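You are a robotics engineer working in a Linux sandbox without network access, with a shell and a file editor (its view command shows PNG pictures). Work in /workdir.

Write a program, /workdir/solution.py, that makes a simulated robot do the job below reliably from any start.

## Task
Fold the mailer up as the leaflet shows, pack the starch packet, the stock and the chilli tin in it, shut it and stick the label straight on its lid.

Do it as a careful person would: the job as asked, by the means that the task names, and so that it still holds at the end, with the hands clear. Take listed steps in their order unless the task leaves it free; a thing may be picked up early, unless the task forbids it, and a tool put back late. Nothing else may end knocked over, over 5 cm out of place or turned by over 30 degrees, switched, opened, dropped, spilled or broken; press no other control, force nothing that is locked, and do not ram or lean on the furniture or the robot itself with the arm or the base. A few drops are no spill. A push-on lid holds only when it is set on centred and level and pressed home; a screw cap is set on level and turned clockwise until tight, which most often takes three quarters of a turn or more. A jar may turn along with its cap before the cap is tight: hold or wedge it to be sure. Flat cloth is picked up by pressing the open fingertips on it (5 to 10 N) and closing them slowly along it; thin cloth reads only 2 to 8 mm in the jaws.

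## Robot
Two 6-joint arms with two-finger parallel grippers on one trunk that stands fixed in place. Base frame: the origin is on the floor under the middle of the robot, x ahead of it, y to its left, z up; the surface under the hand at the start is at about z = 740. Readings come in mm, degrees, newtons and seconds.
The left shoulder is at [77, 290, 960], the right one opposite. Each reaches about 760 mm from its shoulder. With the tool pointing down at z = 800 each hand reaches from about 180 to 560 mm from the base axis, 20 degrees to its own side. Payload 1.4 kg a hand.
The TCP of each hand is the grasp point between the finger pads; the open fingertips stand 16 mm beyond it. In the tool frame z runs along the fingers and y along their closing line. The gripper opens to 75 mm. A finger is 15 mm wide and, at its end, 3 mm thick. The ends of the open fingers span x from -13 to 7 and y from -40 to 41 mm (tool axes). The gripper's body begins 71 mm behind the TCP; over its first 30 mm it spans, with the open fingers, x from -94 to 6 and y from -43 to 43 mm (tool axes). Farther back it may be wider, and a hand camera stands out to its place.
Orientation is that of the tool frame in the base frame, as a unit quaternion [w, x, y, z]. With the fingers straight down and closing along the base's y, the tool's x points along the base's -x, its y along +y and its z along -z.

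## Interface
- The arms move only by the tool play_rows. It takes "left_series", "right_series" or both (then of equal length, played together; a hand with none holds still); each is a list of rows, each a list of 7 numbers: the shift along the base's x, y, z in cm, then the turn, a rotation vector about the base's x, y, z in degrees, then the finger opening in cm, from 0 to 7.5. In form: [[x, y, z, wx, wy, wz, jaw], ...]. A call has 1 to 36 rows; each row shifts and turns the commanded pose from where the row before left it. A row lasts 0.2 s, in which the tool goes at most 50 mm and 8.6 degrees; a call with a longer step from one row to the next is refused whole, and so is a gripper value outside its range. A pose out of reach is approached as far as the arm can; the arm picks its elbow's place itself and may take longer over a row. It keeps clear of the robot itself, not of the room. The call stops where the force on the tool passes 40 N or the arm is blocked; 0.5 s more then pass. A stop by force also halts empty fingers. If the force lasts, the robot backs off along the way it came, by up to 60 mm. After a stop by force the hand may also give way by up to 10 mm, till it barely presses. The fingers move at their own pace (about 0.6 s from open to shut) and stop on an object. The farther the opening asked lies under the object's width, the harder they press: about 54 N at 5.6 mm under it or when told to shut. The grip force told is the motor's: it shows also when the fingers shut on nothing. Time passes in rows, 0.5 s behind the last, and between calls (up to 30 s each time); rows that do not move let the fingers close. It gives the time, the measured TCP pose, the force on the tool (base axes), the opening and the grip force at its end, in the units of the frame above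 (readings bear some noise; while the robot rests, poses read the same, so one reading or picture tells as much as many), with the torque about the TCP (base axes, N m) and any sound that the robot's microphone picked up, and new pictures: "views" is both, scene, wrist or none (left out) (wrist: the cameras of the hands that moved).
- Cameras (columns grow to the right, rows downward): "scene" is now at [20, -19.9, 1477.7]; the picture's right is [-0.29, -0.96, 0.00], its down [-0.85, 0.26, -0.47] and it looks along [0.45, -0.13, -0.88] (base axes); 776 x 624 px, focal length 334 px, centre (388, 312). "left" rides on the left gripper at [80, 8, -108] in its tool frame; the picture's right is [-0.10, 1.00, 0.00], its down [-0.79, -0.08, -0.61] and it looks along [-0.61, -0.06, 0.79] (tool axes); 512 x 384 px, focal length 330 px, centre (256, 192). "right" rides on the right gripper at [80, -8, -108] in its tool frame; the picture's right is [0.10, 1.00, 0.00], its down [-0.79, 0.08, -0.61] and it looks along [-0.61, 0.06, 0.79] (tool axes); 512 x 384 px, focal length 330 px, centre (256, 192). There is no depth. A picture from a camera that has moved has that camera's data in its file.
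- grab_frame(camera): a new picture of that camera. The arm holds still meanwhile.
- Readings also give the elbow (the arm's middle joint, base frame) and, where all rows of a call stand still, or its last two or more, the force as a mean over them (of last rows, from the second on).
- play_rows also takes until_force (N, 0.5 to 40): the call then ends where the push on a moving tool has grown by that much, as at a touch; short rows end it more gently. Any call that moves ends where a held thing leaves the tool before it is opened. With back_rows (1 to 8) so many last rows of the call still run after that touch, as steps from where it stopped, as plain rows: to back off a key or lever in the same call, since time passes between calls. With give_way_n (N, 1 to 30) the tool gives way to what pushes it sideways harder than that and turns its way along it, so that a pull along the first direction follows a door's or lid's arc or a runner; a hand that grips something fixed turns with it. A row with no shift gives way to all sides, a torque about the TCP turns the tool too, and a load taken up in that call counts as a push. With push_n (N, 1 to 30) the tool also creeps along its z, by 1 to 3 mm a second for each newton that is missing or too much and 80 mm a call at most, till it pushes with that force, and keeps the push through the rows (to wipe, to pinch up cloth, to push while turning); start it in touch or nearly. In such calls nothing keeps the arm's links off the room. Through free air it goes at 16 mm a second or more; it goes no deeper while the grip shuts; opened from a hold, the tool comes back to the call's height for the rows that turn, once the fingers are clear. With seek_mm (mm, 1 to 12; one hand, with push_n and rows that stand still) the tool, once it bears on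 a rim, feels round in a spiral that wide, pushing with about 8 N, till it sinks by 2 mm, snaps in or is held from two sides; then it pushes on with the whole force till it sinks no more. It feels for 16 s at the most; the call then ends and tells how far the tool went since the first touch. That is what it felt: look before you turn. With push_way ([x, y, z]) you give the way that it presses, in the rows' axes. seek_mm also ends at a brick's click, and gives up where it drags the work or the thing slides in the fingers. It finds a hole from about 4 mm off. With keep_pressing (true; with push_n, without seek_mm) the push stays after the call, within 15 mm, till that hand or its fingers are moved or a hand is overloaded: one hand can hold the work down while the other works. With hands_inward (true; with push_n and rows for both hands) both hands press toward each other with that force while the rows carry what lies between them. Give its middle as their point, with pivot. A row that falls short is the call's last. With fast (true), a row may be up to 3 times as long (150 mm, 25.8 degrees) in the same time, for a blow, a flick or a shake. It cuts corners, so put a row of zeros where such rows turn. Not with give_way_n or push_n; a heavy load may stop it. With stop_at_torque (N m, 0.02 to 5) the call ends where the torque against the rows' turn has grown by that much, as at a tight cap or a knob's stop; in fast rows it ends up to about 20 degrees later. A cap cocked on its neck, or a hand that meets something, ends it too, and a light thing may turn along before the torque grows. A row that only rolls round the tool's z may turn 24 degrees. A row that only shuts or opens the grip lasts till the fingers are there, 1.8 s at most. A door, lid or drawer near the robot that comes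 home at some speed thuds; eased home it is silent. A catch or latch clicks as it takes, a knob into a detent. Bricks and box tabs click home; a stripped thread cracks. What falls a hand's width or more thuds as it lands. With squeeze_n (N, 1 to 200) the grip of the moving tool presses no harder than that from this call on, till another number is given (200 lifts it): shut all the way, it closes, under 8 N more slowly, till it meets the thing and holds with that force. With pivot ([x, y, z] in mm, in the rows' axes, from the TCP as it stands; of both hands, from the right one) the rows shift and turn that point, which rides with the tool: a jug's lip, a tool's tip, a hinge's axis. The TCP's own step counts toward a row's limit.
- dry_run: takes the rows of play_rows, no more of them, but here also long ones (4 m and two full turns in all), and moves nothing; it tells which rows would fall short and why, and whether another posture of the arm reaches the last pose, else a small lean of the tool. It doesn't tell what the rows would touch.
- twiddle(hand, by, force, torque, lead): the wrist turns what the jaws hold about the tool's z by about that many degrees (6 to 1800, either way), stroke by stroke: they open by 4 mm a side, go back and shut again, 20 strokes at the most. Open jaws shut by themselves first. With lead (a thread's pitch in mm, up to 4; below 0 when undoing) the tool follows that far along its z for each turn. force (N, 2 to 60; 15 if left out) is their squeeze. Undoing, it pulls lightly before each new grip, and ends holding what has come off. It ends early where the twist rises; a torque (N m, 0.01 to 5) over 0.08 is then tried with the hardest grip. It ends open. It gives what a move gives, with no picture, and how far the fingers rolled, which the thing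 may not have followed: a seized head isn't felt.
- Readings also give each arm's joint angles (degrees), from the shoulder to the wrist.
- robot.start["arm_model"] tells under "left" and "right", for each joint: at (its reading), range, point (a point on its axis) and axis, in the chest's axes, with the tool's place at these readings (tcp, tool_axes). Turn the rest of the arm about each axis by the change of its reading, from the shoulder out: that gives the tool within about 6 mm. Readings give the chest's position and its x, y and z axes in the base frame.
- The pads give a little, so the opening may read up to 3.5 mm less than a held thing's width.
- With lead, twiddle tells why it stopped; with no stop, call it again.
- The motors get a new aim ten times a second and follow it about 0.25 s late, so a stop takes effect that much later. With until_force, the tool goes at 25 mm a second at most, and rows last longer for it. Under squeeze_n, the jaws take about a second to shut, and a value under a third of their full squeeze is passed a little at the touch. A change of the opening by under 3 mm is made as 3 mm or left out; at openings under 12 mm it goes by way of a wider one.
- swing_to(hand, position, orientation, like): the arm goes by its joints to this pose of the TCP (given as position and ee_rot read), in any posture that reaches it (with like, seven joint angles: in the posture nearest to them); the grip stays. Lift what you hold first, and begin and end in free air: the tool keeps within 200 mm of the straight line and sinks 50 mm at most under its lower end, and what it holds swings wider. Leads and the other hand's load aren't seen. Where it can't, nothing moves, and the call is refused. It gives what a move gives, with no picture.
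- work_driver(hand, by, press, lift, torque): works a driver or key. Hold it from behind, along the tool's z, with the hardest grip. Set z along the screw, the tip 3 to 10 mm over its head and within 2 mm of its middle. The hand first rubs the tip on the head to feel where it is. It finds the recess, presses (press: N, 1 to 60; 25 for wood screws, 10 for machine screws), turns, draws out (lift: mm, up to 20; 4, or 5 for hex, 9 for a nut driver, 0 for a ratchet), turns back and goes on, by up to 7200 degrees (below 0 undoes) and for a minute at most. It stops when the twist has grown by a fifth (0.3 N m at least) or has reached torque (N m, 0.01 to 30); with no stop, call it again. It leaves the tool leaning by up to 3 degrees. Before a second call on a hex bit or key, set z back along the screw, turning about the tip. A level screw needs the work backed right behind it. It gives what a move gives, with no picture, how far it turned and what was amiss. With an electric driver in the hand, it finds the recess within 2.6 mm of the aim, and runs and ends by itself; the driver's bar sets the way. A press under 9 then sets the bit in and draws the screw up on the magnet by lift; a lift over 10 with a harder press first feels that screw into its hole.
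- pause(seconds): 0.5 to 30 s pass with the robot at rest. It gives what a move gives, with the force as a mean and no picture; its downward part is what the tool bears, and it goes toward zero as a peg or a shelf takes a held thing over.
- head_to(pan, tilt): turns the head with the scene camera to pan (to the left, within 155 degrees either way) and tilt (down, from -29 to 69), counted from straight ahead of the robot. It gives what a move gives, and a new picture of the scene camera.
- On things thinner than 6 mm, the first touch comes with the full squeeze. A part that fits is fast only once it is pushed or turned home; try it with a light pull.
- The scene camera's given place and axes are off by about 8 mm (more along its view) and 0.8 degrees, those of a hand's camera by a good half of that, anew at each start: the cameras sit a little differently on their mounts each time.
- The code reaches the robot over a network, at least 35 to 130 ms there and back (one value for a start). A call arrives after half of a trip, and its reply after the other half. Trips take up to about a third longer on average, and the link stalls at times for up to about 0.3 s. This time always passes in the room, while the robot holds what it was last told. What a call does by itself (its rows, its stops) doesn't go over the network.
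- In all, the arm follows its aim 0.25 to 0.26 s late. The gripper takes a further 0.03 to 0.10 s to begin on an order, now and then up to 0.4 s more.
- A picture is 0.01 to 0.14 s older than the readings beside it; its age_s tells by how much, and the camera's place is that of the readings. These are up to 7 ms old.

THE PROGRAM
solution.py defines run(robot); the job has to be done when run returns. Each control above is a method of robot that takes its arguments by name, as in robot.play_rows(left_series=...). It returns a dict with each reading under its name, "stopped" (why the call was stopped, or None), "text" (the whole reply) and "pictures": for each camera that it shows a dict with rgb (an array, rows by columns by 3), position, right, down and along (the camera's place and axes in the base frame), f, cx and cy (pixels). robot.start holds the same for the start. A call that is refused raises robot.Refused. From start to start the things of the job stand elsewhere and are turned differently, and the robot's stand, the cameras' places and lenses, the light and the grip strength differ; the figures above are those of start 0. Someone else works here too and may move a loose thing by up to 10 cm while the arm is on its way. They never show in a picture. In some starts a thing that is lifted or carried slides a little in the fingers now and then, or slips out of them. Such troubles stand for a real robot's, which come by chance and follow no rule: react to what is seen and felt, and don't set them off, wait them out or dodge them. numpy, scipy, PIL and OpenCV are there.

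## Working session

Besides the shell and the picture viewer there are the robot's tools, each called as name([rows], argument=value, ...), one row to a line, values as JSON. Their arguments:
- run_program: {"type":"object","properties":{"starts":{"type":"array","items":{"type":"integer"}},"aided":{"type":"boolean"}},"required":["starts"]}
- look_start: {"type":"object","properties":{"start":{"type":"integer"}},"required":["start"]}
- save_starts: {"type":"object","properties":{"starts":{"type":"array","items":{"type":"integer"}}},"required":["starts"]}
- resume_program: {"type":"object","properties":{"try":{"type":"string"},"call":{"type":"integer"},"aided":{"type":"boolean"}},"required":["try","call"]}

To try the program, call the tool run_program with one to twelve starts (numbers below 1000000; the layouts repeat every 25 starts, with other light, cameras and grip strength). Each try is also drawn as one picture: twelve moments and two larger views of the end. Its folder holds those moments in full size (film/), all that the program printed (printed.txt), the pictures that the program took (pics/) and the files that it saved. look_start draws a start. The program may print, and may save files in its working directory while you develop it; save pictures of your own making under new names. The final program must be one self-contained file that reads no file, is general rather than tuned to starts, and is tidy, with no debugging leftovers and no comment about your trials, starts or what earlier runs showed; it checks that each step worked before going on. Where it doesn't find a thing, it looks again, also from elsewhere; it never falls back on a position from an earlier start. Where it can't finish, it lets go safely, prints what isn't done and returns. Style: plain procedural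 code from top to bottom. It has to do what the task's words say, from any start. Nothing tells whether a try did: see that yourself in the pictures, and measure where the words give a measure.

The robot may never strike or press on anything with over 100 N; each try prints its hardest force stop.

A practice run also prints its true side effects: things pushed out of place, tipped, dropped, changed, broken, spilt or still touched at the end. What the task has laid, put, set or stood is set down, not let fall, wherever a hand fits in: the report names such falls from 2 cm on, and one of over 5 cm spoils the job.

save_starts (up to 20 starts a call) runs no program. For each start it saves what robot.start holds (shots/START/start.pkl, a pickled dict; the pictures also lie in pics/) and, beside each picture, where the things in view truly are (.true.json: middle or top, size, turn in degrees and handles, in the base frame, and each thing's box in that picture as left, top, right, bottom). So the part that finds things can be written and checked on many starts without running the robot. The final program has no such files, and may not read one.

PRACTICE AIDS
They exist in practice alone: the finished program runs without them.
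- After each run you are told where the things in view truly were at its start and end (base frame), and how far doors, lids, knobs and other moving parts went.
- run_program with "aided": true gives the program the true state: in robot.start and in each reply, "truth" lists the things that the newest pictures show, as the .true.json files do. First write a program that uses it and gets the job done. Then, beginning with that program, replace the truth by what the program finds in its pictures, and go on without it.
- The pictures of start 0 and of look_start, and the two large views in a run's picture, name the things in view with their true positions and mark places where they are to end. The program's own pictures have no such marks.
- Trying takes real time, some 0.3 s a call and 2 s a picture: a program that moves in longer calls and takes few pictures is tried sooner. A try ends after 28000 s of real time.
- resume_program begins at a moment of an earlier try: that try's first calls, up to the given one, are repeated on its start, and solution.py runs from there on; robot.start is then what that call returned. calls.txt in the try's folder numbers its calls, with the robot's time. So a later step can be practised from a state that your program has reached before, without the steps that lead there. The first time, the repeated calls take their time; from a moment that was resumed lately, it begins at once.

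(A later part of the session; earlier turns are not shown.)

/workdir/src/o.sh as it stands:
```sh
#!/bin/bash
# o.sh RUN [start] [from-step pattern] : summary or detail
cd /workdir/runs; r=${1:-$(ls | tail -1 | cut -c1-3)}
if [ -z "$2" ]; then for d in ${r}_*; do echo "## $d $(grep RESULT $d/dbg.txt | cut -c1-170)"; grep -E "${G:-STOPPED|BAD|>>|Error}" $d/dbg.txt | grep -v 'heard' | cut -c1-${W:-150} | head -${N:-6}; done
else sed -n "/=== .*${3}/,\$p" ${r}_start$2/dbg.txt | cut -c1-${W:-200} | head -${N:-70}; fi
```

run_program(starts=[0,2,12,5,7,14], aided=true)

```text
start 0: the program ran to its end; ended at 202 s after 75 calls; force stops 0; side effects: kit box right back ear is still touched; picture: runs/059_start0/film.png
truly, at the start (base frame, mm): mailer middle [338.0, -129.0, 741.0], turned -72.0 degrees; starch packet middle [336.0, 230.0, 754.0], turned -79.0 degrees; mailer inside top [342.0, -128.0, 743.0], turned -72.0 degrees; stock middle [425.0, 241.0, 754.0], turned -79.0 degrees; chilli tin middle [246.0, 218.0, 754.0], turned -82.0 degrees; label middle [290.0, -497.0, 815.0], turned -88.0 degrees; mailer front wall middle [245.0, -159.0, 741.0], turned to 0.0 degrees (shut 90.0, open 0.0); mailer left inner wall middle [268.0, 89.0, 741.0], turned to 0.0 degrees (shut 90.0, open 0.0); mailer left wall top middle [280.0, 51.0, 741.0], turned to 0.0 degrees (shut 90.0, open 0.0); white goods tray middle [333.0, 229.0, 747.0], turned -82.0 degrees; mailer right front ear middle [288.0, -290.0, 741.0], turned to -0.0 degrees (shut 90.0, open 0.0); mailer left outer wall middle [292.0, 13.0, 741.0], turned to 0.0 degrees (shut 90.0, open 0.0); mailer left back ear middle [388.0, 31.0, 741.0], turned to 0.0 degrees (shut 90.0, open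 0.0); mailer right outer wall middle [384.0, -272.0, 741.0], turned to 0.0 degrees (shut 90.0, open 0.0); mailer left front ear middle [204.0, -28.0, 741.0], turned to -0.0 degrees (shut 90.0, open 0.0); mailer right wall top middle [396.0, -310.0, 741.0], turned to 0.0 degrees (shut 90.0, open 0.0)
truly, at the end (base frame, mm): mailer middle [364.0, -130.0, 763.0], turned -89.0 degrees; starch packet middle [336.0, 230.0, 754.0], turned -80.0 degrees; mailer inside top [369.0, -130.0, 763.0], turned -89.0 degrees; stock middle [424.0, 242.0, 754.0], turned -80.0 degrees; mailer right back ear middle [450.0, -239.0, 778.0], turned to 90.7 degrees (shut 90.0, open 0.0); mailer right lid wing middle [553.0, -257.0, 776.0], turned to 0.0 degrees (shut 90.0, open 0.0); mailer right outer wall middle [367.0, -280.0, 763.0], turned to 0.1 degrees (shut 90.0, open 0.0); mailer back wall middle [458.0, -129.0, 752.0], turned to 35.5 degrees (shut 90.0, open 0.0); mailer left front ear middle [272.0, 6.0, 796.0], turned to 0.3 degrees (shut 90.0, open 0.0); mailer right wall top middle [367.0, -320.0, 763.0], turned to 0.0 degrees (shut 90.0, open 0.0); mailer front wall middle [273.0, -132.0, 796.0], turned to 0.7 degrees (shut 90.0, open 0.0); mailer lid middle [551.0, -128.0, 776.0], turned to -1.2 degrees (shut 90.0, open 0.0); mailer right inner wall middle [368.0, -360.0, 763.0], turned to 0.0 degrees (shut 90.0, open 0.0); mailer right front ear middle [276.0, -269.0, 796.0], turned to 0.0 degrees (shut 90.0, open 0.0); mailer left outer wall middle [362.0, 20.0, 763.0], turned to 0.0 degrees (shut 90.0, open 0.0); mailer tuck flap middle [641.0, -127.0, 799.0], turned to -0.0 degrees (shut 90.0, open 0.0)
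truly, parts that move: mailer front wall turns from 90 (shut) to 0 (open) degrees: 0 at the start, 0 to 0.7 on the way, 0.7 at the end; mailer left inner wall turns from 90 (shut) to 0 (open) degrees: 0 at the start, 0 to 0 on the way, -0 at the end; mailer left wall top turns from 90 (shut) to 0 (open) degrees: 0 at the start, 0 to 0 on the way, -0 at the end; mailer right front ear turns from 90 (shut) to 0 (open) degrees: -0 at the start, -0 to -0 on the way, 0 at the end; mailer left outer wall turns from 90 (shut) to 0 (open) degrees: 0 at the start, 0 to 0.2 on the way, 0 at the end; mailer left back ear turns from 90 (shut) to 0 (open) degrees: 0 at the start, 0 to 172 on the way, 89.9 at the end; mailer right outer wall turns from 90 (shut) to 0 (open) degrees: 0 at the start, 0 to 0.1 on the way, 0.1 at the end; mailer left front ear turns from 90 (shut) to 0 (open) degrees: -0 at the start, -0 to 0.3 on the way, 0.3 at the end
FAILED raise the front wall: Trouble('a pose is out of reach')

start 2: the program ran to its end; ended at 242 s after 93 calls; force stops 1, the hardest at 40 N; side effects: kit box right back ear is still touched; picture: runs/059_start2/film.png
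truly, at the start (base frame, mm): mailer middle [405.0, -50.0, 741.0], turned -97.0 degrees; starch packet middle [488.0, 336.0, 754.0], turned -97.0 degrees; mailer inside top [409.0, -51.0, 743.0], turned -97.0 degrees; stock middle [575.0, 320.0, 754.0], turned -97.0 degrees; chilli tin middle [398.0, 352.0, 754.0], turned -100.0 degrees; label middle [483.0, -454.0, 815.0], turned -75.0 degrees; mailer front wall middle [308.0, -38.0, 741.0], turned to 0.0 degrees (shut 90.0, open 0.0); mailer right front ear middle [292.0, -174.0, 741.0], turned to -0.0 degrees (shut 90.0, open 0.0); mailer left inner wall middle [434.0, 177.0, 741.0], turned to 0.0 degrees (shut 90.0, open 0.0); mailer left front ear middle [327.0, 99.0, 741.0], turned to -0.0 degrees (shut 90.0, open 0.0); mailer left wall top middle [429.0, 138.0, 741.0], turned to 0.0 degrees (shut 90.0, open 0.0); mailer left outer wall middle [424.0, 99.0, 741.0], turned to 0.0 degrees (shut 90.0, open 0.0); mailer right outer wall middle [386.0, -199.0, 741.0], turned to 0.0 degrees (shut 90.0, open 0.0); white goods tray middle [485.0, 337.0, 747.0], turned -100.0 degrees; mailer right wall top middle [381.0, -239.0, 741.0], turned to 0.0 degrees (shut 90.0, open 0.0); mailer back wall middle [502.0, -63.0, 741.0], turned to -0.0 degrees (shut 90.0, open 0.0)
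truly, at the end (base frame, mm): mailer middle [408.0, -21.0, 763.0], turned -88.0 degrees; starch packet middle [488.0, 336.0, 754.0], turned -97.0 degrees; mailer inside top [412.0, -20.0, 763.0], turned -88.0 degrees; stock middle [575.0, 320.0, 754.0], turned -97.0 degrees; chilli tin middle [398.0, 352.0, 754.0], turned -100.0 degrees; mailer right back ear middle [495.0, -128.0, 778.0], turned to 90.5 degrees (shut 90.0, open 0.0); mailer right outer wall middle [412.0, -171.0, 763.0], turned to 0.3 degrees (shut 90.0, open 0.0); mailer right lid wing middle [598.0, -145.0, 775.0], turned to 0.0 degrees (shut 90.0, open 0.0); mailer left front ear middle [314.0, 114.0, 798.0], turned to 0.9 degrees (shut 90.0, open 0.0); mailer back wall middle [501.0, -18.0, 751.0], turned to 35.0 degrees (shut 90.0, open 0.0); mailer right wall top middle [413.0, -210.0, 764.0], turned to 0.0 degrees (shut 90.0, open 0.0); mailer front wall middle [316.0, -23.0, 798.0], turned to 0.7 degrees (shut 90.0, open 0.0); mailer lid middle [594.0, -15.0, 775.0], turned to -0.0 degrees (shut 90.0, open 0.0); mailer right inner wall middle [414.0, -250.0, 764.0], turned to 0.0 degrees (shut 90.0, open 0.0); mailer right front ear middle [321.0, -161.0, 797.0], turned to 0.0 degrees (shut 90.0, open 0.0); mailer left outer wall middle [404.0, 129.0, 763.0], turned to 0.1 degrees (shut 90.0, open 0.0)
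truly, parts that move: mailer front wall turns from 90 (shut) to 0 (open) degrees: 0 at the start, 0 to 1.3 on the way, 0.7 at the end; mailer right front ear turns from 90 (shut) to 0 (open) degrees: -0 at the start, -0 to -0 on the way, 0 at the end; mailer left inner wall turns from 90 (shut) to 0 (open) degrees: 0 at the start, -0.1 to 0 on the way, -0.1 at the end; mailer left front ear turns from 90 (shut) to 0 (open) degrees: -0 at the start, -0 to 1.1 on the way, 0.9 at the end; mailer left wall top turns from 90 (shut) to 0 (open) degrees: 0 at the start, -0.1 to 0 on the way, -0.1 at the end; mailer left outer wall turns from 90 (shut) to 0 (open) degrees: 0 at the start, 0 to 1.3 on the way, 0.1 at the end; mailer right outer wall turns from 90 (shut) to 0 (open) degrees: 0 at the start, -0.1 to 0.3 on the way, 0.3 at the end; mailer right wall top turns from 90 (shut) to 0 (open) degrees: 0 at the start, 0 to 0 on the way, 0 at the end
FAILED raise the front wall: Trouble('a pose is out of reach')

start 12: the program ran to its end; ended at 189 s after 70 calls; force stops 0; side effects: kit box right back ear is still touched; picture: runs/059_start12/film.png
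truly, at the start (base frame, mm): mailer middle [379.0, 75.0, 741.0], turned -123.0 degrees; starch packet middle [370.0, 480.0, 754.0], turned -69.0 degrees; mailer inside top [382.0, 73.0, 743.0], turned -123.0 degrees; stock middle [455.0, 507.0, 754.0], turned -69.0 degrees; chilli tin middle [284.0, 452.0, 754.0], turned -72.0 degrees; label middle [334.0, -302.0, 815.0], turned -87.0 degrees; label feeder middle [369.0, -301.0, 777.0], turned -87.0 degrees; mailer right lid wing middle [472.0, -139.0, 741.0], turned to 0.0 degrees (shut 90.0, open 0.0); mailer right back ear middle [386.0, -93.0, 741.0], turned to 0.0 degrees (shut 90.0, open 0.0); mailer right inner wall middle [255.0, -117.0, 741.0], turned to 0.0 degrees (shut 90.0, open 0.0); mailer left front ear middle [372.0, 243.0, 741.0], turned to -0.0 degrees (shut 90.0, open 0.0); mailer right wall top middle [276.0, -84.0, 741.0], turned to 0.0 degrees (shut 90.0, open 0.0); mailer right outer wall middle [298.0, -51.0, 741.0], turned to 0.0 degrees (shut 90.0, open 0.0); mailer front wall middle [297.0, 128.0, 741.0], turned to 0.0 degrees (shut 90.0, open 0.0); mailer left outer wall middle [460.0, 201.0, 741.0], turned to 0.0 degrees (shut 90.0, open 0.0); mailer lid middle [542.0, -30.0, 741.0], turned to -0.0 degrees (shut 90.0, open 0.0)
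truly, at the end (base frame, mm): mailer middle [386.0, 74.0, 763.0], turned -88.0 degrees; starch packet middle [370.0, 480.0, 754.0], turned -69.0 degrees; mailer inside top [391.0, 74.0, 763.0], turned -88.0 degrees; stock middle [455.0, 507.0, 754.0], turned -69.0 degrees; chilli tin middle [284.0, 452.0, 754.0], turned -72.0 degrees; mailer right back ear middle [474.0, -34.0, 778.0], turned to 89.4 degrees (shut 90.0, open 0.0); mailer right outer wall middle [390.0, -76.0, 763.0], turned to 0.1 degrees (shut 90.0, open 0.0); mailer right lid wing middle [576.0, -51.0, 776.0], turned to 0.1 degrees (shut 90.0, open 0.0); mailer back wall middle [480.0, 76.0, 751.0], turned to 35.0 degrees (shut 90.0, open 0.0); mailer left front ear middle [292.0, 209.0, 797.0], turned to 0.7 degrees (shut 90.0, open 0.0); mailer right wall top middle [392.0, -116.0, 763.0], turned to -0.0 degrees (shut 90.0, open 0.0); mailer front wall middle [295.0, 71.0, 797.0], turned to 0.9 degrees (shut 90.0, open 0.0); mailer lid middle [573.0, 79.0, 776.0], turned to 0.0 degrees (shut 90.0, open 0.0); mailer right inner wall middle [393.0, -155.0, 763.0], turned to -0.0 degrees (shut 90.0, open 0.0); mailer right front ear middle [300.0, -66.0, 797.0], turned to 0.0 degrees (shut 90.0, open 0.0); mailer left outer wall middle [382.0, 224.0, 763.0], turned to 0.0 degrees (shut 90.0, open 0.0)
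truly, parts that move: mailer right lid wing turns from 90 (shut) to 0 (open) degrees: 0 at the start, 0 to 0.1 on the way, 0.1 at the end; mailer right back ear turns from 90 (shut) to 0 (open) degrees: 0 at the start, 0 to 172 on the way, 89.4 at the end; mailer right inner wall turns from 90 (shut) to 0 (open) degrees: 0 at the start, 0 to 0 on the way, -0 at the end; mailer left front ear turns from 90 (shut) to 0 (open) degrees: -0 at the start, -0 to 0.7 on the way, 0.7 at the end; mailer right wall top turns from 90 (shut) to 0 (open) degrees: 0 at the start, 0 to 0 on the way, -0 at the end; mailer right outer wall turns from 90 (shut) to 0 (open) degrees: 0 at the start, 0 to 0.1 on the way, 0.1 at the end; mailer front wall turns from 90 (shut) to 0 (open) degrees: 0 at the start, 0 to 0.9 on the way, 0.9 at the end; mailer left outer wall turns from 90 (shut) to 0 (open) degrees: 0 at the start, 0 to 0.5 on the way, 0 at the end
FAILED raise the front wall: Trouble('a pose is out of reach')

start 5: the program ran to its end; ended at 134 s after 58 calls; force stops 0; side effects: none; picture: runs/059_start5/film.png
truly, at the start (base frame, mm): mailer middle [452.0, -178.0, 741.0], turned -30.0 degrees; starch packet middle [394.0, 234.0, 754.0], turned -69.0 degrees; mailer inside top [454.0, -175.0, 743.0], turned -30.0 degrees; stock middle [478.0, 262.0, 754.0], turned -69.0 degrees; chilli tin middle [307.0, 206.0, 754.0], turned -72.0 degrees; label middle [375.0, -459.0, 815.0], turned -108.0 degrees; mailer left front ear middle [284.0, -192.0, 741.0], turned to -0.0 degrees (shut 90.0, open 0.0); mailer left outer wall middle [322.0, -102.0, 741.0], turned to 0.0 degrees (shut 90.0, open 0.0); mailer left wall top middle [288.0, -82.0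, 741.0], turned to 0.0 degrees (shut 90.0, open 0.0); mailer left inner wall middle [254.0, -62.0, 741.0], turned to 0.0 degrees (shut 90.0, open 0.0); mailer left back ear middle [382.0, -25.0, 741.0], turned to 0.0 degrees (shut 90.0, open 0.0); mailer front wall middle [402.0, -263.0, 741.0], turned to 0.0 degrees (shut 90.0, open 0.0); mailer back wall middle [501.0, -94.0, 741.0], turned to -0.0 degrees (shut 90.0, open 0.0); white goods tray middle [391.0, 233.0, 747.0], turned -72.0 degrees; mailer left lid wing middle [439.0, 55.0, 741.0], turned to 0.0 degrees (shut 90.0, open 0.0); mailer right front ear middle [521.0, -331.0, 741.0], turned to -0.0 degrees (shut 90.0, open 0.0)
truly, at the end (base frame, mm): mailer middle [408.0, -128.0, 741.0], turned -85.0 degrees; starch packet middle [393.0, 238.0, 754.0], turned -70.0 degrees; mailer inside top [412.0, -128.0, 743.0], turned -85.0 degrees; chilli tin middle [306.0, 212.0, 754.0], turned -73.0 degrees; label middle [375.0, -459.0, 815.0], turned -108.0 degrees; mailer left outer wall middle [394.0, 21.0, 742.0], turned to 0.0 degrees (shut 90.0, open 0.0); mailer right outer wall middle [422.0, -278.0, 742.0], turned to 0.0 degrees (shut 90.0, open 0.0); mailer left back ear middle [491.0, 18.0, 742.0], turned to 0.2 degrees (shut 90.0, open 0.0); mailer right front ear middle [325.0, -275.0, 742.0], turned to 0.1 degrees (shut 90.0, open 0.0); mailer left wall top middle [390.0, 61.0, 742.0], turned to 0.0 degrees (shut 90.0, open 0.0); mailer back wall middle [506.0, -119.0, 741.0], turned to -0.0 degrees (shut 90.0, open 0.0); mailer front wall middle [311.0, -138.0, 742.0], turned to 0.2 degrees (shut 90.0, open 0.0); mailer right wall top middle [426.0, -317.0, 742.0], turned to 0.2 degrees (shut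 90.0, open 0.0); mailer left front ear middle [299.0, 0.0, 742.0], turned to 0.0 degrees (shut 90.0, open 0.0); mailer left inner wall middle [386.0, 100.0, 742.0], turned to 0.0 degrees (shut 90.0, open 0.0); mailer right back ear middle [517.0, -256.0, 742.0], turned to 0.0 degrees (shut 90.0, open 0.0)
truly, parts that move: mailer left front ear turns from 90 (shut) to 0 (open) degrees: -0 at the start, -0 to 0.1 on the way, 0 at the end; mailer left outer wall turns from 90 (shut) to 0 (open) degrees: 0 at the start, 0 to 0.1 on the way, 0 at the end; mailer left wall top turns from 90 (shut) to 0 (open) degrees: 0 at the start, 0 to 0 on the way, 0 at the end; mailer left inner wall turns from 90 (shut) to 0 (open) degrees: 0 at the start, 0 to 0 on the way, 0 at the end; mailer left back ear turns from 90 (shut) to 0 (open) degrees: 0 at the start, 0 to 0.2 on the way, 0.2 at the end; mailer front wall turns from 90 (shut) to 0 (open) degrees: 0 at the start, 0 to 0.2 on the way, 0.2 at the end; mailer back wall turns from 90 (shut) to 0 (open) degrees: -0 at the start, -0 to -0 on the way, -0 at the end; mailer left lid wing turns from 90 (shut) to 0 (open) degrees: 0 at the start, 0 to 0.2 on the way, 0.2 at the end
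FAILED lay the blank straight: Trouble('the blank does not slide into place')

start 7: the program ran to its end; ended at 324 s after 120 calls; force stops 0; side effects: kit box right back ear is still touched; kit box left side is still touched; kit box left inner is still touched; picture: runs/059_start7/film.png
truly, at the start (base frame, mm): mailer middle [407.0, 20.0, 741.0], turned -102.0 degrees; starch packet middle [406.0, 382.0, 754.0], turned -80.0 degrees; mailer inside top [410.0, 19.0, 743.0], turned -102.0 degrees; stock middle [495.0, 393.0, 754.0], turned -80.0 degrees; chilli tin middle [316.0, 370.0, 754.0], turned -83.0 degrees; label middle [415.0, -372.0, 815.0], turned -76.0 degrees; mailer left front ear middle [341.0, 175.0, 741.0], turned to -0.0 degrees (shut 90.0, open 0.0); label feeder middle [450.0, -363.0, 777.0], turned -76.0 degrees; mailer left wall top middle [447.0, 205.0, 741.0], turned to 0.0 degrees (shut 90.0, open 0.0); mailer left inner wall middle [455.0, 244.0, 741.0], turned to 0.0 degrees (shut 90.0, open 0.0); mailer left outer wall middle [439.0, 166.0, 741.0], turned to 0.0 degrees (shut 90.0, open 0.0); white goods tray middle [403.0, 381.0, 747.0], turned -83.0 degrees; mailer right inner wall middle [358.0, -204.0, 741.0], turned to 0.0 degrees (shut 90.0, open 0.0); mailer front wall middle [311.0, 41.0, 741.0], turned to 0.0 degrees (shut 90.0, open 0.0); mailer right wall top middle [366.0, -166.0, 741.0], turned to 0.0 degrees (shut 90.0, open 0.0); mailer left back ear middle [530.0, 134.0, 741.0], turned to 0.0 degrees (shut 90.0, open 0.0)
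truly, at the end (base frame, mm): mailer middle [423.0, 16.0, 742.0], turned -94.0 degrees; starch packet middle [406.0, 382.0, 754.0], turned -80.0 degrees; mailer inside top [427.0, 16.0, 744.0], turned -94.0 degrees; chilli tin middle [316.0, 370.0, 754.0], turned -83.0 degrees; label middle [415.0, -372.0, 815.0], turned -76.0 degrees; mailer left outer wall middle [430.0, 129.0, 779.0], turned to 90.3 degrees (shut 90.0, open 0.0); mailer left inner wall middle [430.0, 121.0, 783.0], turned to 121.7 degrees (shut 90.0, open 0.0); mailer right back ear middle [449.0, -98.0, 777.0], turned to 86.7 degrees (shut 90.0, open 0.0); mailer left front ear middle [393.0, 128.0, 780.0], turned to 90.0 degrees (shut 90.0, open 0.0); mailer left wall top middle [430.0, 126.0, 817.0], turned to 54.4 degrees (shut 90.0, open 0.0); mailer right outer wall middle [414.0, -133.0, 751.0], turned to 13.1 degrees (shut 90.0, open 0.0); mailer right front ear middle [379.0, -94.0, 780.0], turned to 85.6 degrees (shut 90.0, open 0.0); mailer right wall top middle [412.0, -172.0, 760.0], turned to -0.0 degrees (shut 90.0, open 0.0); mailer right lid wing middle [474.0, -117.0, 876.0], turned to 0.0 degrees (shut 90.0, open 0.0); mailer back wall middle [484.0, 12.0, 780.0], turned to 91.1 degrees (shut 90.0, open 0.0); mailer right inner wall middle [409.0, -210.0, 768.0], turned to 0.0 degrees (shut 90.0, open 0.0)
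truly, parts that move: mailer left front ear turns from 90 (shut) to 0 (open) degrees: -0 at the start, -78.8 to 164.2 on the way, 90 at the end; mailer left wall top turns from 90 (shut) to 0 (open) degrees: 0 at the start, -0.1 to 54.4 on the way, 54.4 at the end; mailer left inner wall turns from 90 (shut) to 0 (open) degrees: 0 at the start, -0.1 to 134.6 on the way, 121.7 at the end; mailer left outer wall turns from 90 (shut) to 0 (open) degrees: 0 at the start, 0 to 90.4 on the way, 90.3 at the end; mailer right inner wall turns from 90 (shut) to 0 (open) degrees: 0 at the start, 0 to 0 on the way, 0 at the end; mailer front wall turns from 90 (shut) to 0 (open) degrees: 0 at the start, 0 to 161.9 on the way, 83.9 at the end; mailer right wall top turns from 90 (shut) to 0 (open) degrees: 0 at the start, 0 to 0.1 on the way, -0 at the end; mailer left back ear turns from 90 (shut) to 0 (open) degrees: 0 at the start, 0 to 172 on the way, 90 at the end
FAILED fold the left side wall: Trouble('stopped in row 10 (left hand): the held thing left the tool; the commanded pose is now the measured one')

start 14: the program ran to its end; ended at 213 s after 81 calls; force stops 1, the hardest at 40 N; side effects: kit box right back ear is still touched; picture: runs/059_start14/film.png
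truly, at the start (base frame, mm): mailer middle [416.0, 91.0, 741.0], turned -74.0 degrees; starch packet middle [448.0, 485.0, 754.0], turned -95.0 degrees; mailer inside top [420.0, 93.0, 743.0], turned -74.0 degrees; stock middle [537.0, 473.0, 754.0], turned -95.0 degrees; chilli tin middle [358.0, 498.0, 754.0], turned -98.0 degrees; label middle [460.0, -298.0, 815.0], turned -54.0 degrees; label feeder middle [489.0, -278.0, 777.0], turned -54.0 degrees; mailer right inner wall middle [481.0, -128.0, 741.0], turned to 0.0 degrees (shut 90.0, open 0.0); mailer right wall top middle [470.0, -91.0, 741.0], turned to 0.0 degrees (shut 90.0, open 0.0); mailer left inner wall middle [351.0, 311.0, 741.0], turned to 0.0 degrees (shut 90.0, open 0.0); mailer left wall top middle [363.0, 274.0, 741.0], turned to 0.0 degrees (shut 90.0, open 0.0); mailer right front ear middle [363.0, -68.0, 741.0], turned to -0.0 degrees (shut 90.0, open 0.0); mailer left outer wall middle [374.0, 235.0, 741.0], turned to 0.0 degrees (shut 90.0, open 0.0); mailer left front ear middle [285.0, 196.0, 741.0], turned to -0.0 degrees (shut 90.0, open 0.0); mailer right outer wall middle [459.0, -52.0, 741.0], turned to 0.0 degrees (shut 90.0, open 0.0); mailer left back ear middle [470.0, 251.0, 741.0], turned to 0.0 degrees (shut 90.0, open 0.0)
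truly, at the end (base frame, mm): mailer middle [382.0, 41.0, 762.0], turned -89.0 degrees; starch packet middle [448.0, 485.0, 754.0], turned -95.0 degrees; mailer inside top [387.0, 41.0, 763.0], turned -89.0 degrees; stock middle [537.0, 473.0, 754.0], turned -95.0 degrees; chilli tin middle [358.0, 498.0, 754.0], turned -98.0 degrees; mailer right back ear middle [469.0, -67.0, 778.0], turned to 90.0 degrees (shut 90.0, open 0.0); mailer right lid wing middle [572.0, -84.0, 777.0], turned to 0.0 degrees (shut 90.0, open 0.0); mailer right outer wall middle [386.0, -109.0, 763.0], turned to 0.4 degrees (shut 90.0, open 0.0); mailer left front ear middle [288.0, 176.0, 796.0], turned to 0.3 degrees (shut 90.0, open 0.0); mailer back wall middle [476.0, 43.0, 752.0], turned to 35.1 degrees (shut 90.0, open 0.0); mailer right wall top middle [387.0, -149.0, 763.0], turned to -0.0 degrees (shut 90.0, open 0.0); mailer front wall middle [291.0, 39.0, 796.0], turned to 1.0 degrees (shut 90.0, open 0.0); mailer lid middle [568.0, 46.0, 777.0], turned to -0.1 degrees (shut 90.0, open 0.0); mailer right inner wall middle [388.0, -188.0, 763.0], turned to 0.0 degrees (shut 90.0, open 0.0); mailer right front ear middle [295.0, -99.0, 796.0], turned to 0.2 degrees (shut 90.0, open 0.0); mailer left outer wall middle [379.0, 191.0, 763.0], turned to 0.2 degrees (shut 90.0, open 0.0)
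truly, parts that move: mailer right inner wall turns from 90 (shut) to 0 (open) degrees: 0 at the start, 0 to 0.1 on the way, 0 at the end; mailer right wall top turns from 90 (shut) to 0 (open) degrees: 0 at the start, 0 to 0.1 on the way, -0 at the end; mailer left inner wall turns from 90 (shut) to 0 (open) degrees: 0 at the start, -0.3 to 0 on the way, -0.2 at the end; mailer left wall top turns from 90 (shut) to 0 (open) degrees: 0 at the start, -0.3 to 0 on the way, -0.2 at the end; mailer right front ear turns from 90 (shut) to 0 (open) degrees: -0 at the start, -0 to 0.2 on the way, 0.2 at the end; mailer left outer wall turns from 90 (shut) to 0 (open) degrees: 0 at the start, -0.1 to 0.5 on the way, 0.2 at the end; mailer left front ear turns from 90 (shut) to 0 (open) degrees: -0 at the start, -0 to 0.3 on the way, 0.3 at the end; mailer right outer wall turns from 90 (shut) to 0 (open) degrees: 0 at the start, -0.1 to 0.4 on the way, 0.4 at the end
FAILED raise the front wall: Trouble('a pose is out of reach')
```

```bash
cd /workdir; src/o.sh 059; N=8 src/o.sh 059 12 "raise the front"; N=75 src/o.sh 059 7 "raise the front" | cut -c1-150
```

```text
## 059_start0 RESULT FAILED raise the front wall: Trouble('a pose is out of reach')
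   >> left hand out of reach, approached as far as the arm can row 16 (row 16: the arm would meet the robot's body; short by 7.0 mm and 0.0 degrees)
## 059_start12 RESULT FAILED raise the front wall: Trouble('a pose is out of reach')
   >> left hand out of reach, approached as far as the arm can row 16 (row 16: the arm would meet the robot's body; short by 6.0 mm and 0.0 degrees)
## 059_start14 RESULT FAILED raise the front wall: Trouble('a pose is out of reach')
   STOPPED stopped in row 2 (left hand): the force on the tool passed its limit at 40 N (the readings are from after the stop); the commanded pose is 
   >> left hand out of reach, approached as far as the arm can row 17 (row 17: the arm would meet the robot's body; short by 20.0 mm and 0.0 degrees)
## 059_start2 RESULT FAILED raise the front wall: Trouble('a pose is out of reach')
   STOPPED stopped in row 2 (left hand): the force on the tool passed its limit at 40 N (the readings are from after the stop); the commanded pose is 
   >> left hand out of reach, approached as far as the arm can row 17 (row 17: the arm would meet the robot's body; short by 13.0 mm and 0.0 degrees)
## 059_start5 RESULT FAILED lay the blank straight: Trouble('the blank does not slide into place')
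## 059_start7 RESULT FAILED fold the left side wall: Trouble('stopped in row 10 (left hand): the held thing left the tool; the commanded pose is now the measured one')
   VISION BAD q=0.66 at [401.   1.  -0.] err[-0.1  0.8  0.6] FW-25 RFE+7 1.1s
   STOPPED stopped in row 10 (left hand): the held thing left the tool; the commanded pose is now the measured one
=== raise the front wall: call 65 t=176.3
#66 raise_front_wall/pinch:694 R[51 -113 83]e[-2 -2 0]F[-2 -1 0]w36 M[-1 0 0]
#67 raise_front_wall/pinch:695 L[-49 212 179]e[0 -2 -1]F[-3 -1 0]w50 R[78 -112 46]e[1 0 1]F[-2 -2 0]w2.0 M[-1 0 1]
#68 raise_front_wall/tilt_back_wall:811 L[-53 211 179]e[0 -2 -1]F[-2 -1 -1]w50 R[90 -113 36]e[2 1 0]F[-5 -2 1]w2.0 M[3 2 1]t20
#69 attempt/raise_front_wall:839 L[-149 93 123]e[-9 1 27]F[0 0 2]w59 M[3 2 1]t20
   >> left hand out of reach, approached as far as the arm can row 16 (row 16: the arm would meet the robot's body; short by 6.0 mm and 0.0 degrees)

#70 <module>:74 L[-149 93 123]e[0 0 0]F[-1 0 2]w59 R[90 -113 36]e[2 1 0]F[-4 -1 1]w2.0 M[3 2 1]t20
=== raise the front wall: call 56 t=152.2
#57 raise_front_wall/pinch:694 R[51 -110 83]e[-1 1 0]F[-2 -1 1]w35 M[1 1 0]
#58 raise_front_wall/pinch:695 R[77 -111 44]e[0 -2 -2]F[-3 0 0]w2.1 M[1 0 0]
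#59 raise_front_wall/tilt_back_wall:811 L[-57 218 177]e[-3 2 -3]F[-2 0 0]w50 R[89 -110 35]e[0 -1 -2]F[-5 -2 1]w2.1 M[5 0 0]t20
#60 attempt/raise_front_wall:839 L[-142 93 97]e[2 3 1]F[-1 0 2]w59 M[5 0 0]t21
#61 attempt/raise_front_wall:840 L[-79 88 54]e[0 -2 1]F[-1 2 2]w59 M[5 0 0]t21
#62 raise_front_wall/tilt_back_wall:811 R[84 -109 38]e[0 1 -1]F[5 2 3]w2.1 M[5 0 0]t17
#63 raise_front_wall/let_go:702 L[-85 87 54]e[0 -2 1]F[-1 2 1]w59 R[55 -111 116]e[2 -1 0]F[5 2 -2]w36 M[11 0 0]t31
#64 attempt/raise_front_wall:844 R[15 -58 42]e[3 0 -1]F[-1 0 2]w44 M[11 0 0]t31
#65 attempt/raise_front_wall:845 L[-78 87 54]e[0 -2 1]F[0 1 1]w59 R[19 -58 18]e[-1 0 5]F[2 1 3]w44 M[4 1 0]t17
#66 attempt/raise_front_wall:846 L[-75 88 51]e[1 -1 -2]F[-2 2 -3]w59 R[15 -60 -3]e[-7 -2 -6]F[4 1 26]w44 M[2 1 0] FW=40 BW=34
#67 raise_front_wall/hold:679 R[15 -60 -3]e[-7 -2 -6]F[2 1 26]w44 M[2 1 0]
#68 raise_front_wall/fold:739 L[-72 86 60]e[-2 -1 -7]F[-3 -2 -8]w60 M[2 1 -1] FW=49
#69 raise_front_wall/fold:739 L[-52 87 77]e[-1 -1 -6]F[-4 0 -7]w60 M[2 1 -1] FW=77
#70 raise_front_wall/fold:739 L[-23 80 90]e[7 -9 7]F[-6 3 0]w59 M[2 1 -1] FW=107
#71 raise_front_wall/fold:739 L[-9 94 73]e[3 5 -1]F[-4 1 3]w59 M[2 1 -1] FW=125
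#72 raise_front_wall/fold:739 L[0 93 65]e[0 4 2]F[-5 1 8]w59 M[2 1 -1] FW=137 LFE=-4 RFE=-4
#73 raise_front_wall/hold:679 R[19 -58 1]e[-3 0 -2]F[4 2 13]w44 M[2 1 -1]
#74 raise_front_wall/fold:739 L[7 92 56]e[-1 3 3]F[-7 1 13]w58 M[2 1 -1] FW=145 LFE=-22 RFE=-22
#75 raise_front_wall/fold:739 L[13 92 45]e[-2 2 3]F[-6 1 17]w58 M[2 1 -1] FW=155 LFE=-54 RFE=-54
#76 raise_front_wall/fold:739 L[17 91 36]e[-1 2 6]F[-8 1 29]w60 M[2 1 -1] FW=162 LFE=-79 RFE=-79
#77 attempt/raise_front_wall:851 L[-100 84 118]e[0 -3 0]F[0 0 -2]w61 R[18 -59 -2]e[-5 0 -5]F[1 0 22]w44 M[2 1 -1] FW=92 LFE=-40 RFE=-40
#78 raise_front_wall/look:601 L[-57 211 179]e[0 -2 -1]F[-3 0 0]w49 M[2 1 -1]
   VISION BAD q=0.66 at [401.   1.  -0.] err[-0.1  0.8  0.6] FW-25 RFE+7 1.1s
=== fold the right front ear: call 78 t=201.9
#79 fold_front_ear/hold_down:684 L[-25 181 28]e[0 -1 3]F[-1 1 1]w46 M[0 0 0]
#80 fold_front_ear/hold_down:685 L[-27 181 2]e[-2 -1 -1]F[-2 1 3]w46 M[0 0 0]
#81 hold_down/hold:679 L[-28 181 0]e[-3 -1 -3]F[1 0 24]w46 M[0 0 0]
#82 attempt/fold_front_ear:870 R[-67 -116 87]e[-2 -1 -1]F[-2 -1 0]w66 M[0 0 0]
#83 attempt/fold_front_ear:871 R[-58 -148 45]e[0 1 1]F[2 2 0]w2.1 M[1 0 0] RFE=11
#84 attempt/fold_front_ear:874 R[-57 -72 48]e[2 0 4]F[2 1 2]w2.1 M[1 0 0] FW=83 RFE=164
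#85 attempt/fold_front_ear:874 R[-57 -72 48]e[2 0 4]F[2 1 1]w2.1 M[1 0 0]
#86 attempt/fold_front_ear:875 R[-28 -113 49]e[1 0 2]F[5 3 -1]w2.1 M[1 0 0] RFE=86
#87 fold_front_ear/let_go:702 R[-26 -114 117]e[0 -1 0]F[0 0 -2]w36 M[1 0 0]
#88 fold_front_ear/look:601 R[-51 -217 180]e[0 -2 0]F[3 2 1]w50 M[1 0 0]
   see q=0.72 at [401.  -0.  -0.] err[-1.1 -0.2  0.6] LFE+7 0.8s
=== fold the left front ear: call 88 t=235.2
#89 fold_front_ear/hold_down:684 R[-25 -182 26]e[-1 1 1]F[0 0 2]w47 M[1 0 -1]
#90 fold_front_ear/hold_down:685 R[-24 -182 3]e[0 0 0]F[-1 0 2]w47 M[1 0 -1]
#91 hold_down/hold:679 R[-26 -183 -1]e[-2 -1 -4]F[2 1 22]w47 M[1 0 -1]
#92 attempt/fold_front_ear:870 L[-70 125 86]e[1 1 -2]F[-1 1 1]w66 M[1 0 -1]
#93 attempt/fold_front_ear:871 L[-66 147 43]e[0 -1 0]F[2 1 0]w2.1 M[1 0 -1] LFE=1
#94 attempt/fold_front_ear:874 L[-57 71 48]e[4 0 3]F[2 -1 1]w2.1 M[1 0 -1]t1 LFE=164
#95 attempt/fold_front_ear:874 L[-57 71 48]e[4 0 3]F[2 0 1]w2.1 M[1 0 -1]t1
#96 attempt/fold_front_ear:875 L[-28 113 48]e[2 1 1]F[4 -1 -1]w2.1 M[1 0 -1] LFE=86
#97 fold_front_ear/let_go:702 L[-28 113 117]e[0 0 0]F[0 0 -1]w36 M[1 0 -1]
#98 fold_front_ear/look:601 L[-54 215 181]e[0 0 1]F[-1 -1 -1]w50 M[1 0 -1]
   see q=0.75 at [402.   0.  -0.] err[0.5 0.4 0.6]  0.8s
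=== fold the left side wall: call 98 t=268.2
#99 hold_back_wall/pinch:694 L[67 112 89]e[0 0 0]F[-1 0 1]w36 M[0 0 -1]
#100 hold_back_wall/pinch:695 L[77 112 43]e[-2 1 -2]F[-3 1 0]w2.1 M[0 0 -1]
#101 hold_back_wall/tilt_back_wall:811 L[62 110 46]e[-3 -1 -3]F[4 -1 2]w2.1 M[0 0 -1]
#102 fold_side_wall/hold_back_wall:888 R[-22 -181 114]e[2 2 0]F[2 0 -2]w47 M[0 0 -1] BW=52
#103 hold_back_wall/pinch:694 R[63 -111 91]e[1 -2 -2]F[-4 -2 0]w36 M[0 0 -1]
#104 hold_back_wall/pinch:695 R[66 -109 49]e[0 0 1]F[1 0 1]w2.1 M[0 0 -1]
#105 hold_back_wall/let_go:702 L[20 108 115]e[0 -2 -1]F[2 0 -1]w36 M[0 0 -1]
#106 fold_side_wall/hold_back_wall:891 L[-53 214 179]e[-2 -1 -1]F[-3 0 0]w50 M[0 0 -1]
#107 hold_back_wall/tilt_back_wall:811 L[-50 214 179]e[-1 -1 -1]F[-3 0 -1]w50 R[33 -109 42]e[-1 1 2]F[1 0 2]w2.1 M[1 1 0] BW=91
#108 hold_back_wall/hold:679 R[29 -110 37]e[-5 0 -3]F[0 0 15]w2.1 M[1 1 0]
#109 hold_back_wall/look:601 L[-50 214 179]e[-1 -1 -1]F[-3 1 0]w50 M[1 1 0]
   see q=0.75 at [404.   1.   0.] err[1.  0.1 0.4]  0.4s
#110 fold_side_wall/roll_side_wall:929 L[-51 229 179]e[-1 -1 -1]F[-3 -1 0]w50 R[28 -118 34]e[-4 -2 -2]F[-1 -1 12]w2.1 M[0 -15 0]t30 RO=30
#111 fold_side_wall/roll_side_wall:930 L[-30 315 121]e[-1 -1 -1]F[0 0 2]w65 M[1 -15 -1]t30
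#112 fold_side_wall/roll_side_wall:932 L[-26 242 128]e[0 0 1]F[2 2 0]w65 M[1 -15 -1]t30 RBE=88
#113 fold_side_wall/roll_side_wall:934 L[-26 186 92]e[0 -1 0]F[0 1 1]w65 R[29 -111 38]e[-3 0 -3]F[-2 -2 13]w2.1 M[2 1 -1] LO=62 LT=7 LI=6 RO=13
#114 fold_side_wall/roll_side_wall:935 L[-24 113 105]e[0 -1 1]F[1 2 1]w65 M[2 1 -1] LFE=89 LO=85 LT=17 LI=15 LW=-3
#115 fold_side_wall/roll_side_wall:936 L[-22 89 73]e[2 5 -1]F[-2 2 2]w59 M[2 1 -1] LO=90 LI=75
#116 fold_side_wall/roll_side_wall:937 L[-24 102 30]e[0 8 -2]F[1 -1 3]w35 M[2 1 -1] LI=135
#117 fold_side_wall/roll_side_wall:938 L[-25 110 25]e[0 6 1]F[2 0 6]w11 M[2 1 -1] LT=51 LI=125
#118 fold_side_wall/latch_side_wall:946 L[-9 109 24]e[-11 3 -4]F[-1 0 3]w18 M[10 4 -5] LT=46
#119 fold_side_wall/latch_side_wall:947 L[-7 110 19]e[-5 4 7]F[0 -1 1]w13 R[33 -111 44]e[4 1 4]F[0 0 1]w2.1 M[13 4 -5]t1 LT=54 LI=122
   STOPPED stopped in row 10 (left hand): the held thing left the tool; the commanded pose is now the measured one

#120 <module>:74 L[-6 110 19]e[0 0 0]F[-1 0 0]w13 R[33 -111 43]e[0 0 0]F[-1 -1 1]w2.1 M[12 4 -5]t1
RESULT FAILED fold the left side wall: Trouble('stopped in row 10 (left hand): the held thing left the tool; the commanded pose is now the measured on
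```

```bash
cd /workdir; grep -A1 "raise_front_wall:839" runs/059_start0/dbg.txt | cut -c1-100; for s in 2 14; do grep -B5 -A3 STOPPED runs/059_start$s/dbg.txt | cut -c1-130; done;  for s in 0 2 12 7 14; do echo $s; grep -E "fold_back_ear:(79[0-4])" runs/059_start$s/dbg.txt | sed -E 's/attempt.fold_back_ear//; s/M\[[^]]*\]//; s/w[0-9]+//' | awk '{printf "%s | ", $0} /:794/{print ""}' | sed -E 's/#[0-9]+ ://g; s/[LR]\[[^]]*\]e/e/g'; done; N=100 src/o.sh 059 5 "lay the" | grep -E "see|BAD|drag_blank:7[56]" | cut -c1-150 | tail -18; sed -n 786,797p solution.py
```

```text
#74 attempt/raise_front_wall:839 L[-153 88 124]e[-9 -1 28]F[0 0 2]w59 M[5 1 0]t20
   >> left hand out of reach, approached as far as the arm can row 16 (row 16: the arm would meet th
#60 attempt/fold_back_ear:800 R[89 -135 25]e[-2 2 -2]F[3 -7 1]w50 M[1 0 0] RBE=21
#61 attempt/fold_back_ear:801 R[87 -118 53]e[-4 0 -2]F[2 -2 -1]w50 M[1 0 0]t1 RBE=47
#62 attempt/fold_back_ear:802 R[88 -60 29]e[-2 -5 2]F[-4 -3 5]w50 M[1 0 0] RBE=172
#63 attempt/fold_back_ear:803 R[88 -150 74]e[-2 0 -3]F[-5 1 -1]w50 M[1 0 0] RBE=92
#64 fold_back_ear/let_go:702 L[92 114 5]e[-3 5 -102]F[-1 0 1]w18 M[1 1 0] LBE=85
   STOPPED stopped in row 2 (left hand): the force on the tool passed its limit at 40 N (the readings are from after the stop); th
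#65 fold_back_ear/pinch:694 L[93 106 71]e[-6 1 -1]F[3 -2 0]w36 R[87 -155 75]e[0 0 0]F[-1 0 0]w50 M[1 3 1]
#66 fold_back_ear/pinch:695 L[103 109 28]e[2 -3 1]F[-7 3 0]w2.2 R[90 -149 75]e[0 0 0]F[1 0 -1]w50 M[0 -2 0] LBE=90
#67 fold_back_ear/hold:679 L[102 111 24]e[1 -1 -3]F[2 -1 19]w2.2 M[0 -2 0]
#48 attempt/fold_back_ear:800 R[88 -105 30]e[-2 36 4]F[-2 -2 -2]w50 M[1 2 1] RBE=61
#49 attempt/fold_back_ear:801 R[87 -114 57]e[-3 7 2]F[1 0 1]w50 M[1 2 1] RBE=68
#50 attempt/fold_back_ear:802 R[89 -58 27]e[-2 1 -1]F[-2 -2 3]w50 M[1 2 1] RBE=172
#51 attempt/fold_back_ear:803 R[87 -153 73]e[-2 1 -4]F[0 0 -1]w50 M[1 2 1] RBE=91
#52 fold_back_ear/let_go:702 L[93 112 3]e[-8 5 -103]F[2 0 0]w18 M[1 2 1]
   STOPPED stopped in row 2 (left hand): the force on the tool passed its limit at 40 N (the readings are from after the stop); th
#53 fold_back_ear/pinch:694 L[103 105 67]e[1 -1 -5]F[10 -4 -1]w36 M[1 2 1]
#54 fold_back_ear/pinch:695 L[100 108 28]e[-2 0 2]F[-2 1 2]w2.1 R[87 -150 73]e[0 0 0]F[0 1 0]w50 M[1 0 1]
#55 fold_back_ear/hold:679 L[99 108 26]e[-3 -1 -1]F[1 -1 17]w2.1 M[1 0 1]
0
2
12
7
14
#43 align_blank/drag_blank:764 L[20 83 120]e[0 -2 1]F[-2 0 -2]w50 R[-32 -75 119]e[-2 -2 0]F[1 0 -2]w50 M[5 -3 16]
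   see q=0.65 at [ 411. -118.   11.] err[ 1.3 -0.2  0.8]  0.9s
#44 align_blank/drag_blank:753 L[3 83 27]e[0 3 -1]F[0 0 2]w50 R[-1 -79 29]e[0 2 0]F[-1 0 2]w50 M[-1 0 -1]
#45 align_blank/drag_blank:754 L[2 83 8]e[-1 3 0]F[-2 2 5]w50 R[-2 -80 9]e[-1 1 1]F[0 1 6]w50 M[-1 0 -1]
#46 align_blank/drag_blank:757 L[7 84 9]e[-2 6 0]F[-4 2 5]w50 R[-8 -81 10]e[12 -1 1]F[5 0 4]w50 M[-1 0 -1]
#47 align_blank/drag_blank:757 L[17 87 8]e[0 8 0]F[-5 2 4]w50 R[-21 -74 10]e[9 1 1]F[4 -2 2]w50 M[0 2 -3]
#48 align_blank/drag_blank:761 L[17 86 9]e[0 7 0]F[-4 2 4]w50 R[-23 -74 9]e[6 1 1]F[6 0 4]w50 M[0 2 -3]
#49 align_blank/drag_blank:761 L[17 86 9]e[0 7 0]F[-4 2 4]w50 R[-27 -73 9]e[3 2 1]F[4 -1 5]w50 M[0 2 -3]
#50 align_blank/drag_blank:764 L[18 84 119]e[1 -2 0]F[0 -1 -2]w50 R[-28 -74 117]e[-1 -1 -2]F[-1 0 -2]w50 M[6 -1 14]
   see q=0.65 at [ 412. -116.    9.] err[0.9 0.2 0.6]  0.8s
#51 align_blank/drag_blank:753 L[1 81 31]e[-1 0 3]F[1 0 1]w50 R[0 -80 28]e[0 1 -1]F[-1 0 1]w50 M[-1 0 -1]
#52 align_blank/drag_blank:754 L[2 81 9]e[1 0 0]F[1 -1 6]w50 R[-2 -80 9]e[-1 0 1]F[0 0 5]w50 M[-1 0 -1]
#53 align_blank/drag_blank:757 L[6 80 9]e[-4 4 1]F[-5 3 4]w50 R[-10 -84 10]e[4 -1 1]F[5 1 3]w50 M[-1 0 -1]
#54 align_blank/drag_blank:757 L[23 81 8]e[9 4 -1]F[-2 0 4]w50 R[-34 -82 8]e[-9 -2 -1]F[5 -3 3]w50 M[-2 3 -3]
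#55 align_blank/drag_blank:761 L[22 81 8]e[8 4 -1]F[-1 0 4]w50 R[-33 -81 8]e[-8 -2 -1]F[2 -3 3]w50 M[-2 3 -3]
#56 align_blank/drag_blank:761 L[20 78 7]e[6 2 -1]F[2 -1 6]w50 R[-32 -81 8]e[-7 -2 -1]F[-1 -2 3]w50 M[-2 3 -3]
#57 align_blank/drag_blank:764 L[22 78 114]e[1 -1 -3]F[-3 1 -2]w50 R[-31 -84 120]e[1 -3 2]F[0 1 -1]w50 M[5 2 12]
   see q=0.63 at [ 412. -114.    7.] err[ 1.8 -0.8  0.9]  0.9s
    ear = 'back ear', side

    def aim(a, r, lean, inward=0, along=0):
        return flap_aim(side, (92, 110), (0, 1), 0, 1, 50, a, r, lean, inward, along)

    if angle(('back ear', -side)) > 70:
        pinch(-side, back_ear_aim(-side, 0, 0))
        hold(-side, 15)
    else:
        hold_down(-side, 70, 70, tool(0, 15), 75)
    move({side: [raised(aim(0, 68, 15), 110), raised(aim(0, 68, 15), 22)]}, free=True)
    move({side: [aim(0, 68, 15, 0, -3)] * 2}, 4)
```

```bash
cd /workdir; for s in 5 0 12 14; do echo $s; sed -n '/=== lay/,/=== fold/p' runs/059_start$s/dbg.txt | grep -E "see|BAD|drag_blank:764" | sed -E 's/.*M\[/M[/; s/err.*//' | tr '\n' ' '; echo; done; grep -n "fold_back_ear:" runs/059_start2/dbg.txt | head -3 | cut -c1-60; for s in 0 2 12 7 14; do echo $s; grep -E "fold_back_ear:(79[7-9]|80[01])" runs/059_start$s/dbg.txt | sed -E 's/attempt.fold_back_ear//; s/M\[[^]]*\]//; s/w[0-9]+//' | awk '{printf "%s | ", $0} /:801/{print ""}' | sed -E 's/#[0-9]+ :[0-9]+//g; s/([LR])\[[^]]*\]e/\1/g; s/F\[[^]]*\]//g'; done
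```

```text
5
M[5 -2 12]    see q=0.64 at [ 437. -137.   45.]  M[1 0 10]    see q=0.65 at [ 412. -124.   27.]  M[3 -3 15]    see q=0.65 at [ 409. -122.   15.]  M[4 -4 17]    see q=0.66 at [ 410. -118.   12.]  M[5 -3 16]    see q=0.65 at [ 411. -118.   11.]  M[6 -1 14]    see q=0.65 at [ 412. -116.    9.]  M[5 2 12]    see q=0.63 at [ 412. -114.    7.]  
0
M[-2 3 7]    see q=0.69 at [ 339. -126.   10.]  M[-4 0 4]    see q=0.69 at [ 338. -129.    7.]  
12
M[-13 -41 -15]    see q=0.69 at [344.  65. -19.]  M[-4 -7 -9]    see q=0.68 at [353.  76.  -9.]  M[-4 -3 -3]    see q=0.66 at [354.  82.  -3.]  
14
M[9 -4 1]    see q=0.70 at [395.  29.   0.]  
24:#19 attempt/fold_back_ear:796 L[93 156 34]e[0 0 4]F[1 0 2
25:#20 attempt/fold_back_ear:797 L[89 159 6]e[-4 3 -2]F[-1 0
26:#21 attempt/fold_back_ear:798 L[90 139 7]e[-3 -4 -1]F[8 4
0
 L[-6 6 -3]  |  L[-3 -2 -1]  |  L[4 -38 20]  |  L[4 -39 13]  |  L[-1 -9 8]  | 
 L[-5 4 -3]  |  L[-3 -1 -2]  |  L[-2 -2 1]  LBE=12 |  L[-2 -2 1]  LBE=22 |  L[-3 -7 19]  LBE=74 | 
 R[-2 1 -3]  |  R[-2 2 -2]  |  R[-4 3 1]  RBE=12 |  R[-4 3 0]  RBE=21 |  R[-3 -2 14]  RBE=60 | 
2
 L[-4 3 -2]  |  L[-3 -4 -1]  |  L[-3 -3 -3]  LBE=6 |  L[-3 -3 0]  LBE=19 |  L[-3 -9 2]  LBE=4 | 
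 L[-5 -1 -2]  |  L[-6 -2 -1]  |  L[-6 -3 0]  LBE=12 |  L[-6 -2 -4]  LBE=19 |  L[-7 -1 -4]  LBE=54 | 
 R[-1 0 -1]  |  R[-1 3 0]  |  R[0 3 -1]  RBE=8 |  R[-1 1 -6]  RBE=12 |  R[-1 7 2]  RBE=4 | 
 R[-5 0 -1]  |  R[-2 2 0]  |  R[-2 3 2]  RBE=14 |  R[-2 2 -2]  RBE=21 |  R[-4 0 -2] t1 RBE=47 | 
 R[-3 -3 -1]  |  R[-2 20 1]  RBE=143 |  R[1 29 8]  RBE=132 |  R[0 31 5]  |  R[-3 6 4]  RBE=92 | 
12
 L[-5 1 -6]  |  L[-5 -1 -5]  |  L[-4 -1 -1]  LBE=12 |  L[-4 -1 -5]  LBE=18 |  L[-4 0 14]  LBE=66 | 
 R[-5 -3 -2]  |  R[-3 3 0]  |  R[-3 3 -1]  RBE=8 |  R[-3 1 -5]  RBE=13 |  R[-1 -13 -1]  RBE=37 | 
7
 L[-2 1 -3]  |  L[0 -2 -2]  |  L[1 -2 -3]  LBE=8 |  L[1 -1 -4]  LBE=16 |  L[0 4 13]  LBE=58 | 
 R[-6 -2 -2]  |  R[-5 3 -1]  |  R[-4 3 -1]  RBE=8 |  R[-4 2 -3]  RBE=16 |  R[-4 -11 7]  RBE=48 | 
14
 L[-6 3 -3]  |  L[-3 -1 -2]  |  L[-3 -2 2]  LBE=14 |  L[-2 -1 -2]  LBE=19 |  L[-3 -1 17]  LBE=67 | 
 R[-5 0 -4]  |  R[-3 3 -3]  |  R[-2 3 1]  RBE=13 |  R[-2 3 0]  RBE=21 |  R[-2 1 16]  RBE=61 | 
 R[-3 -1 -4]  RBE=25 |  R[-4 31 1]  RBE=52 |  R[0 36 8]  RBE=57 |  R[-2 36 4]  RBE=61 |  R[-3 7 2]  RBE=68 | 
 R[-5 -3 -4]  |  R[-4 21 -1]  RBE=138 |  R[1 31 9]  RBE=128 |  R[1 31 6]  |  R[-4 7 4]  RBE=91 | 
```

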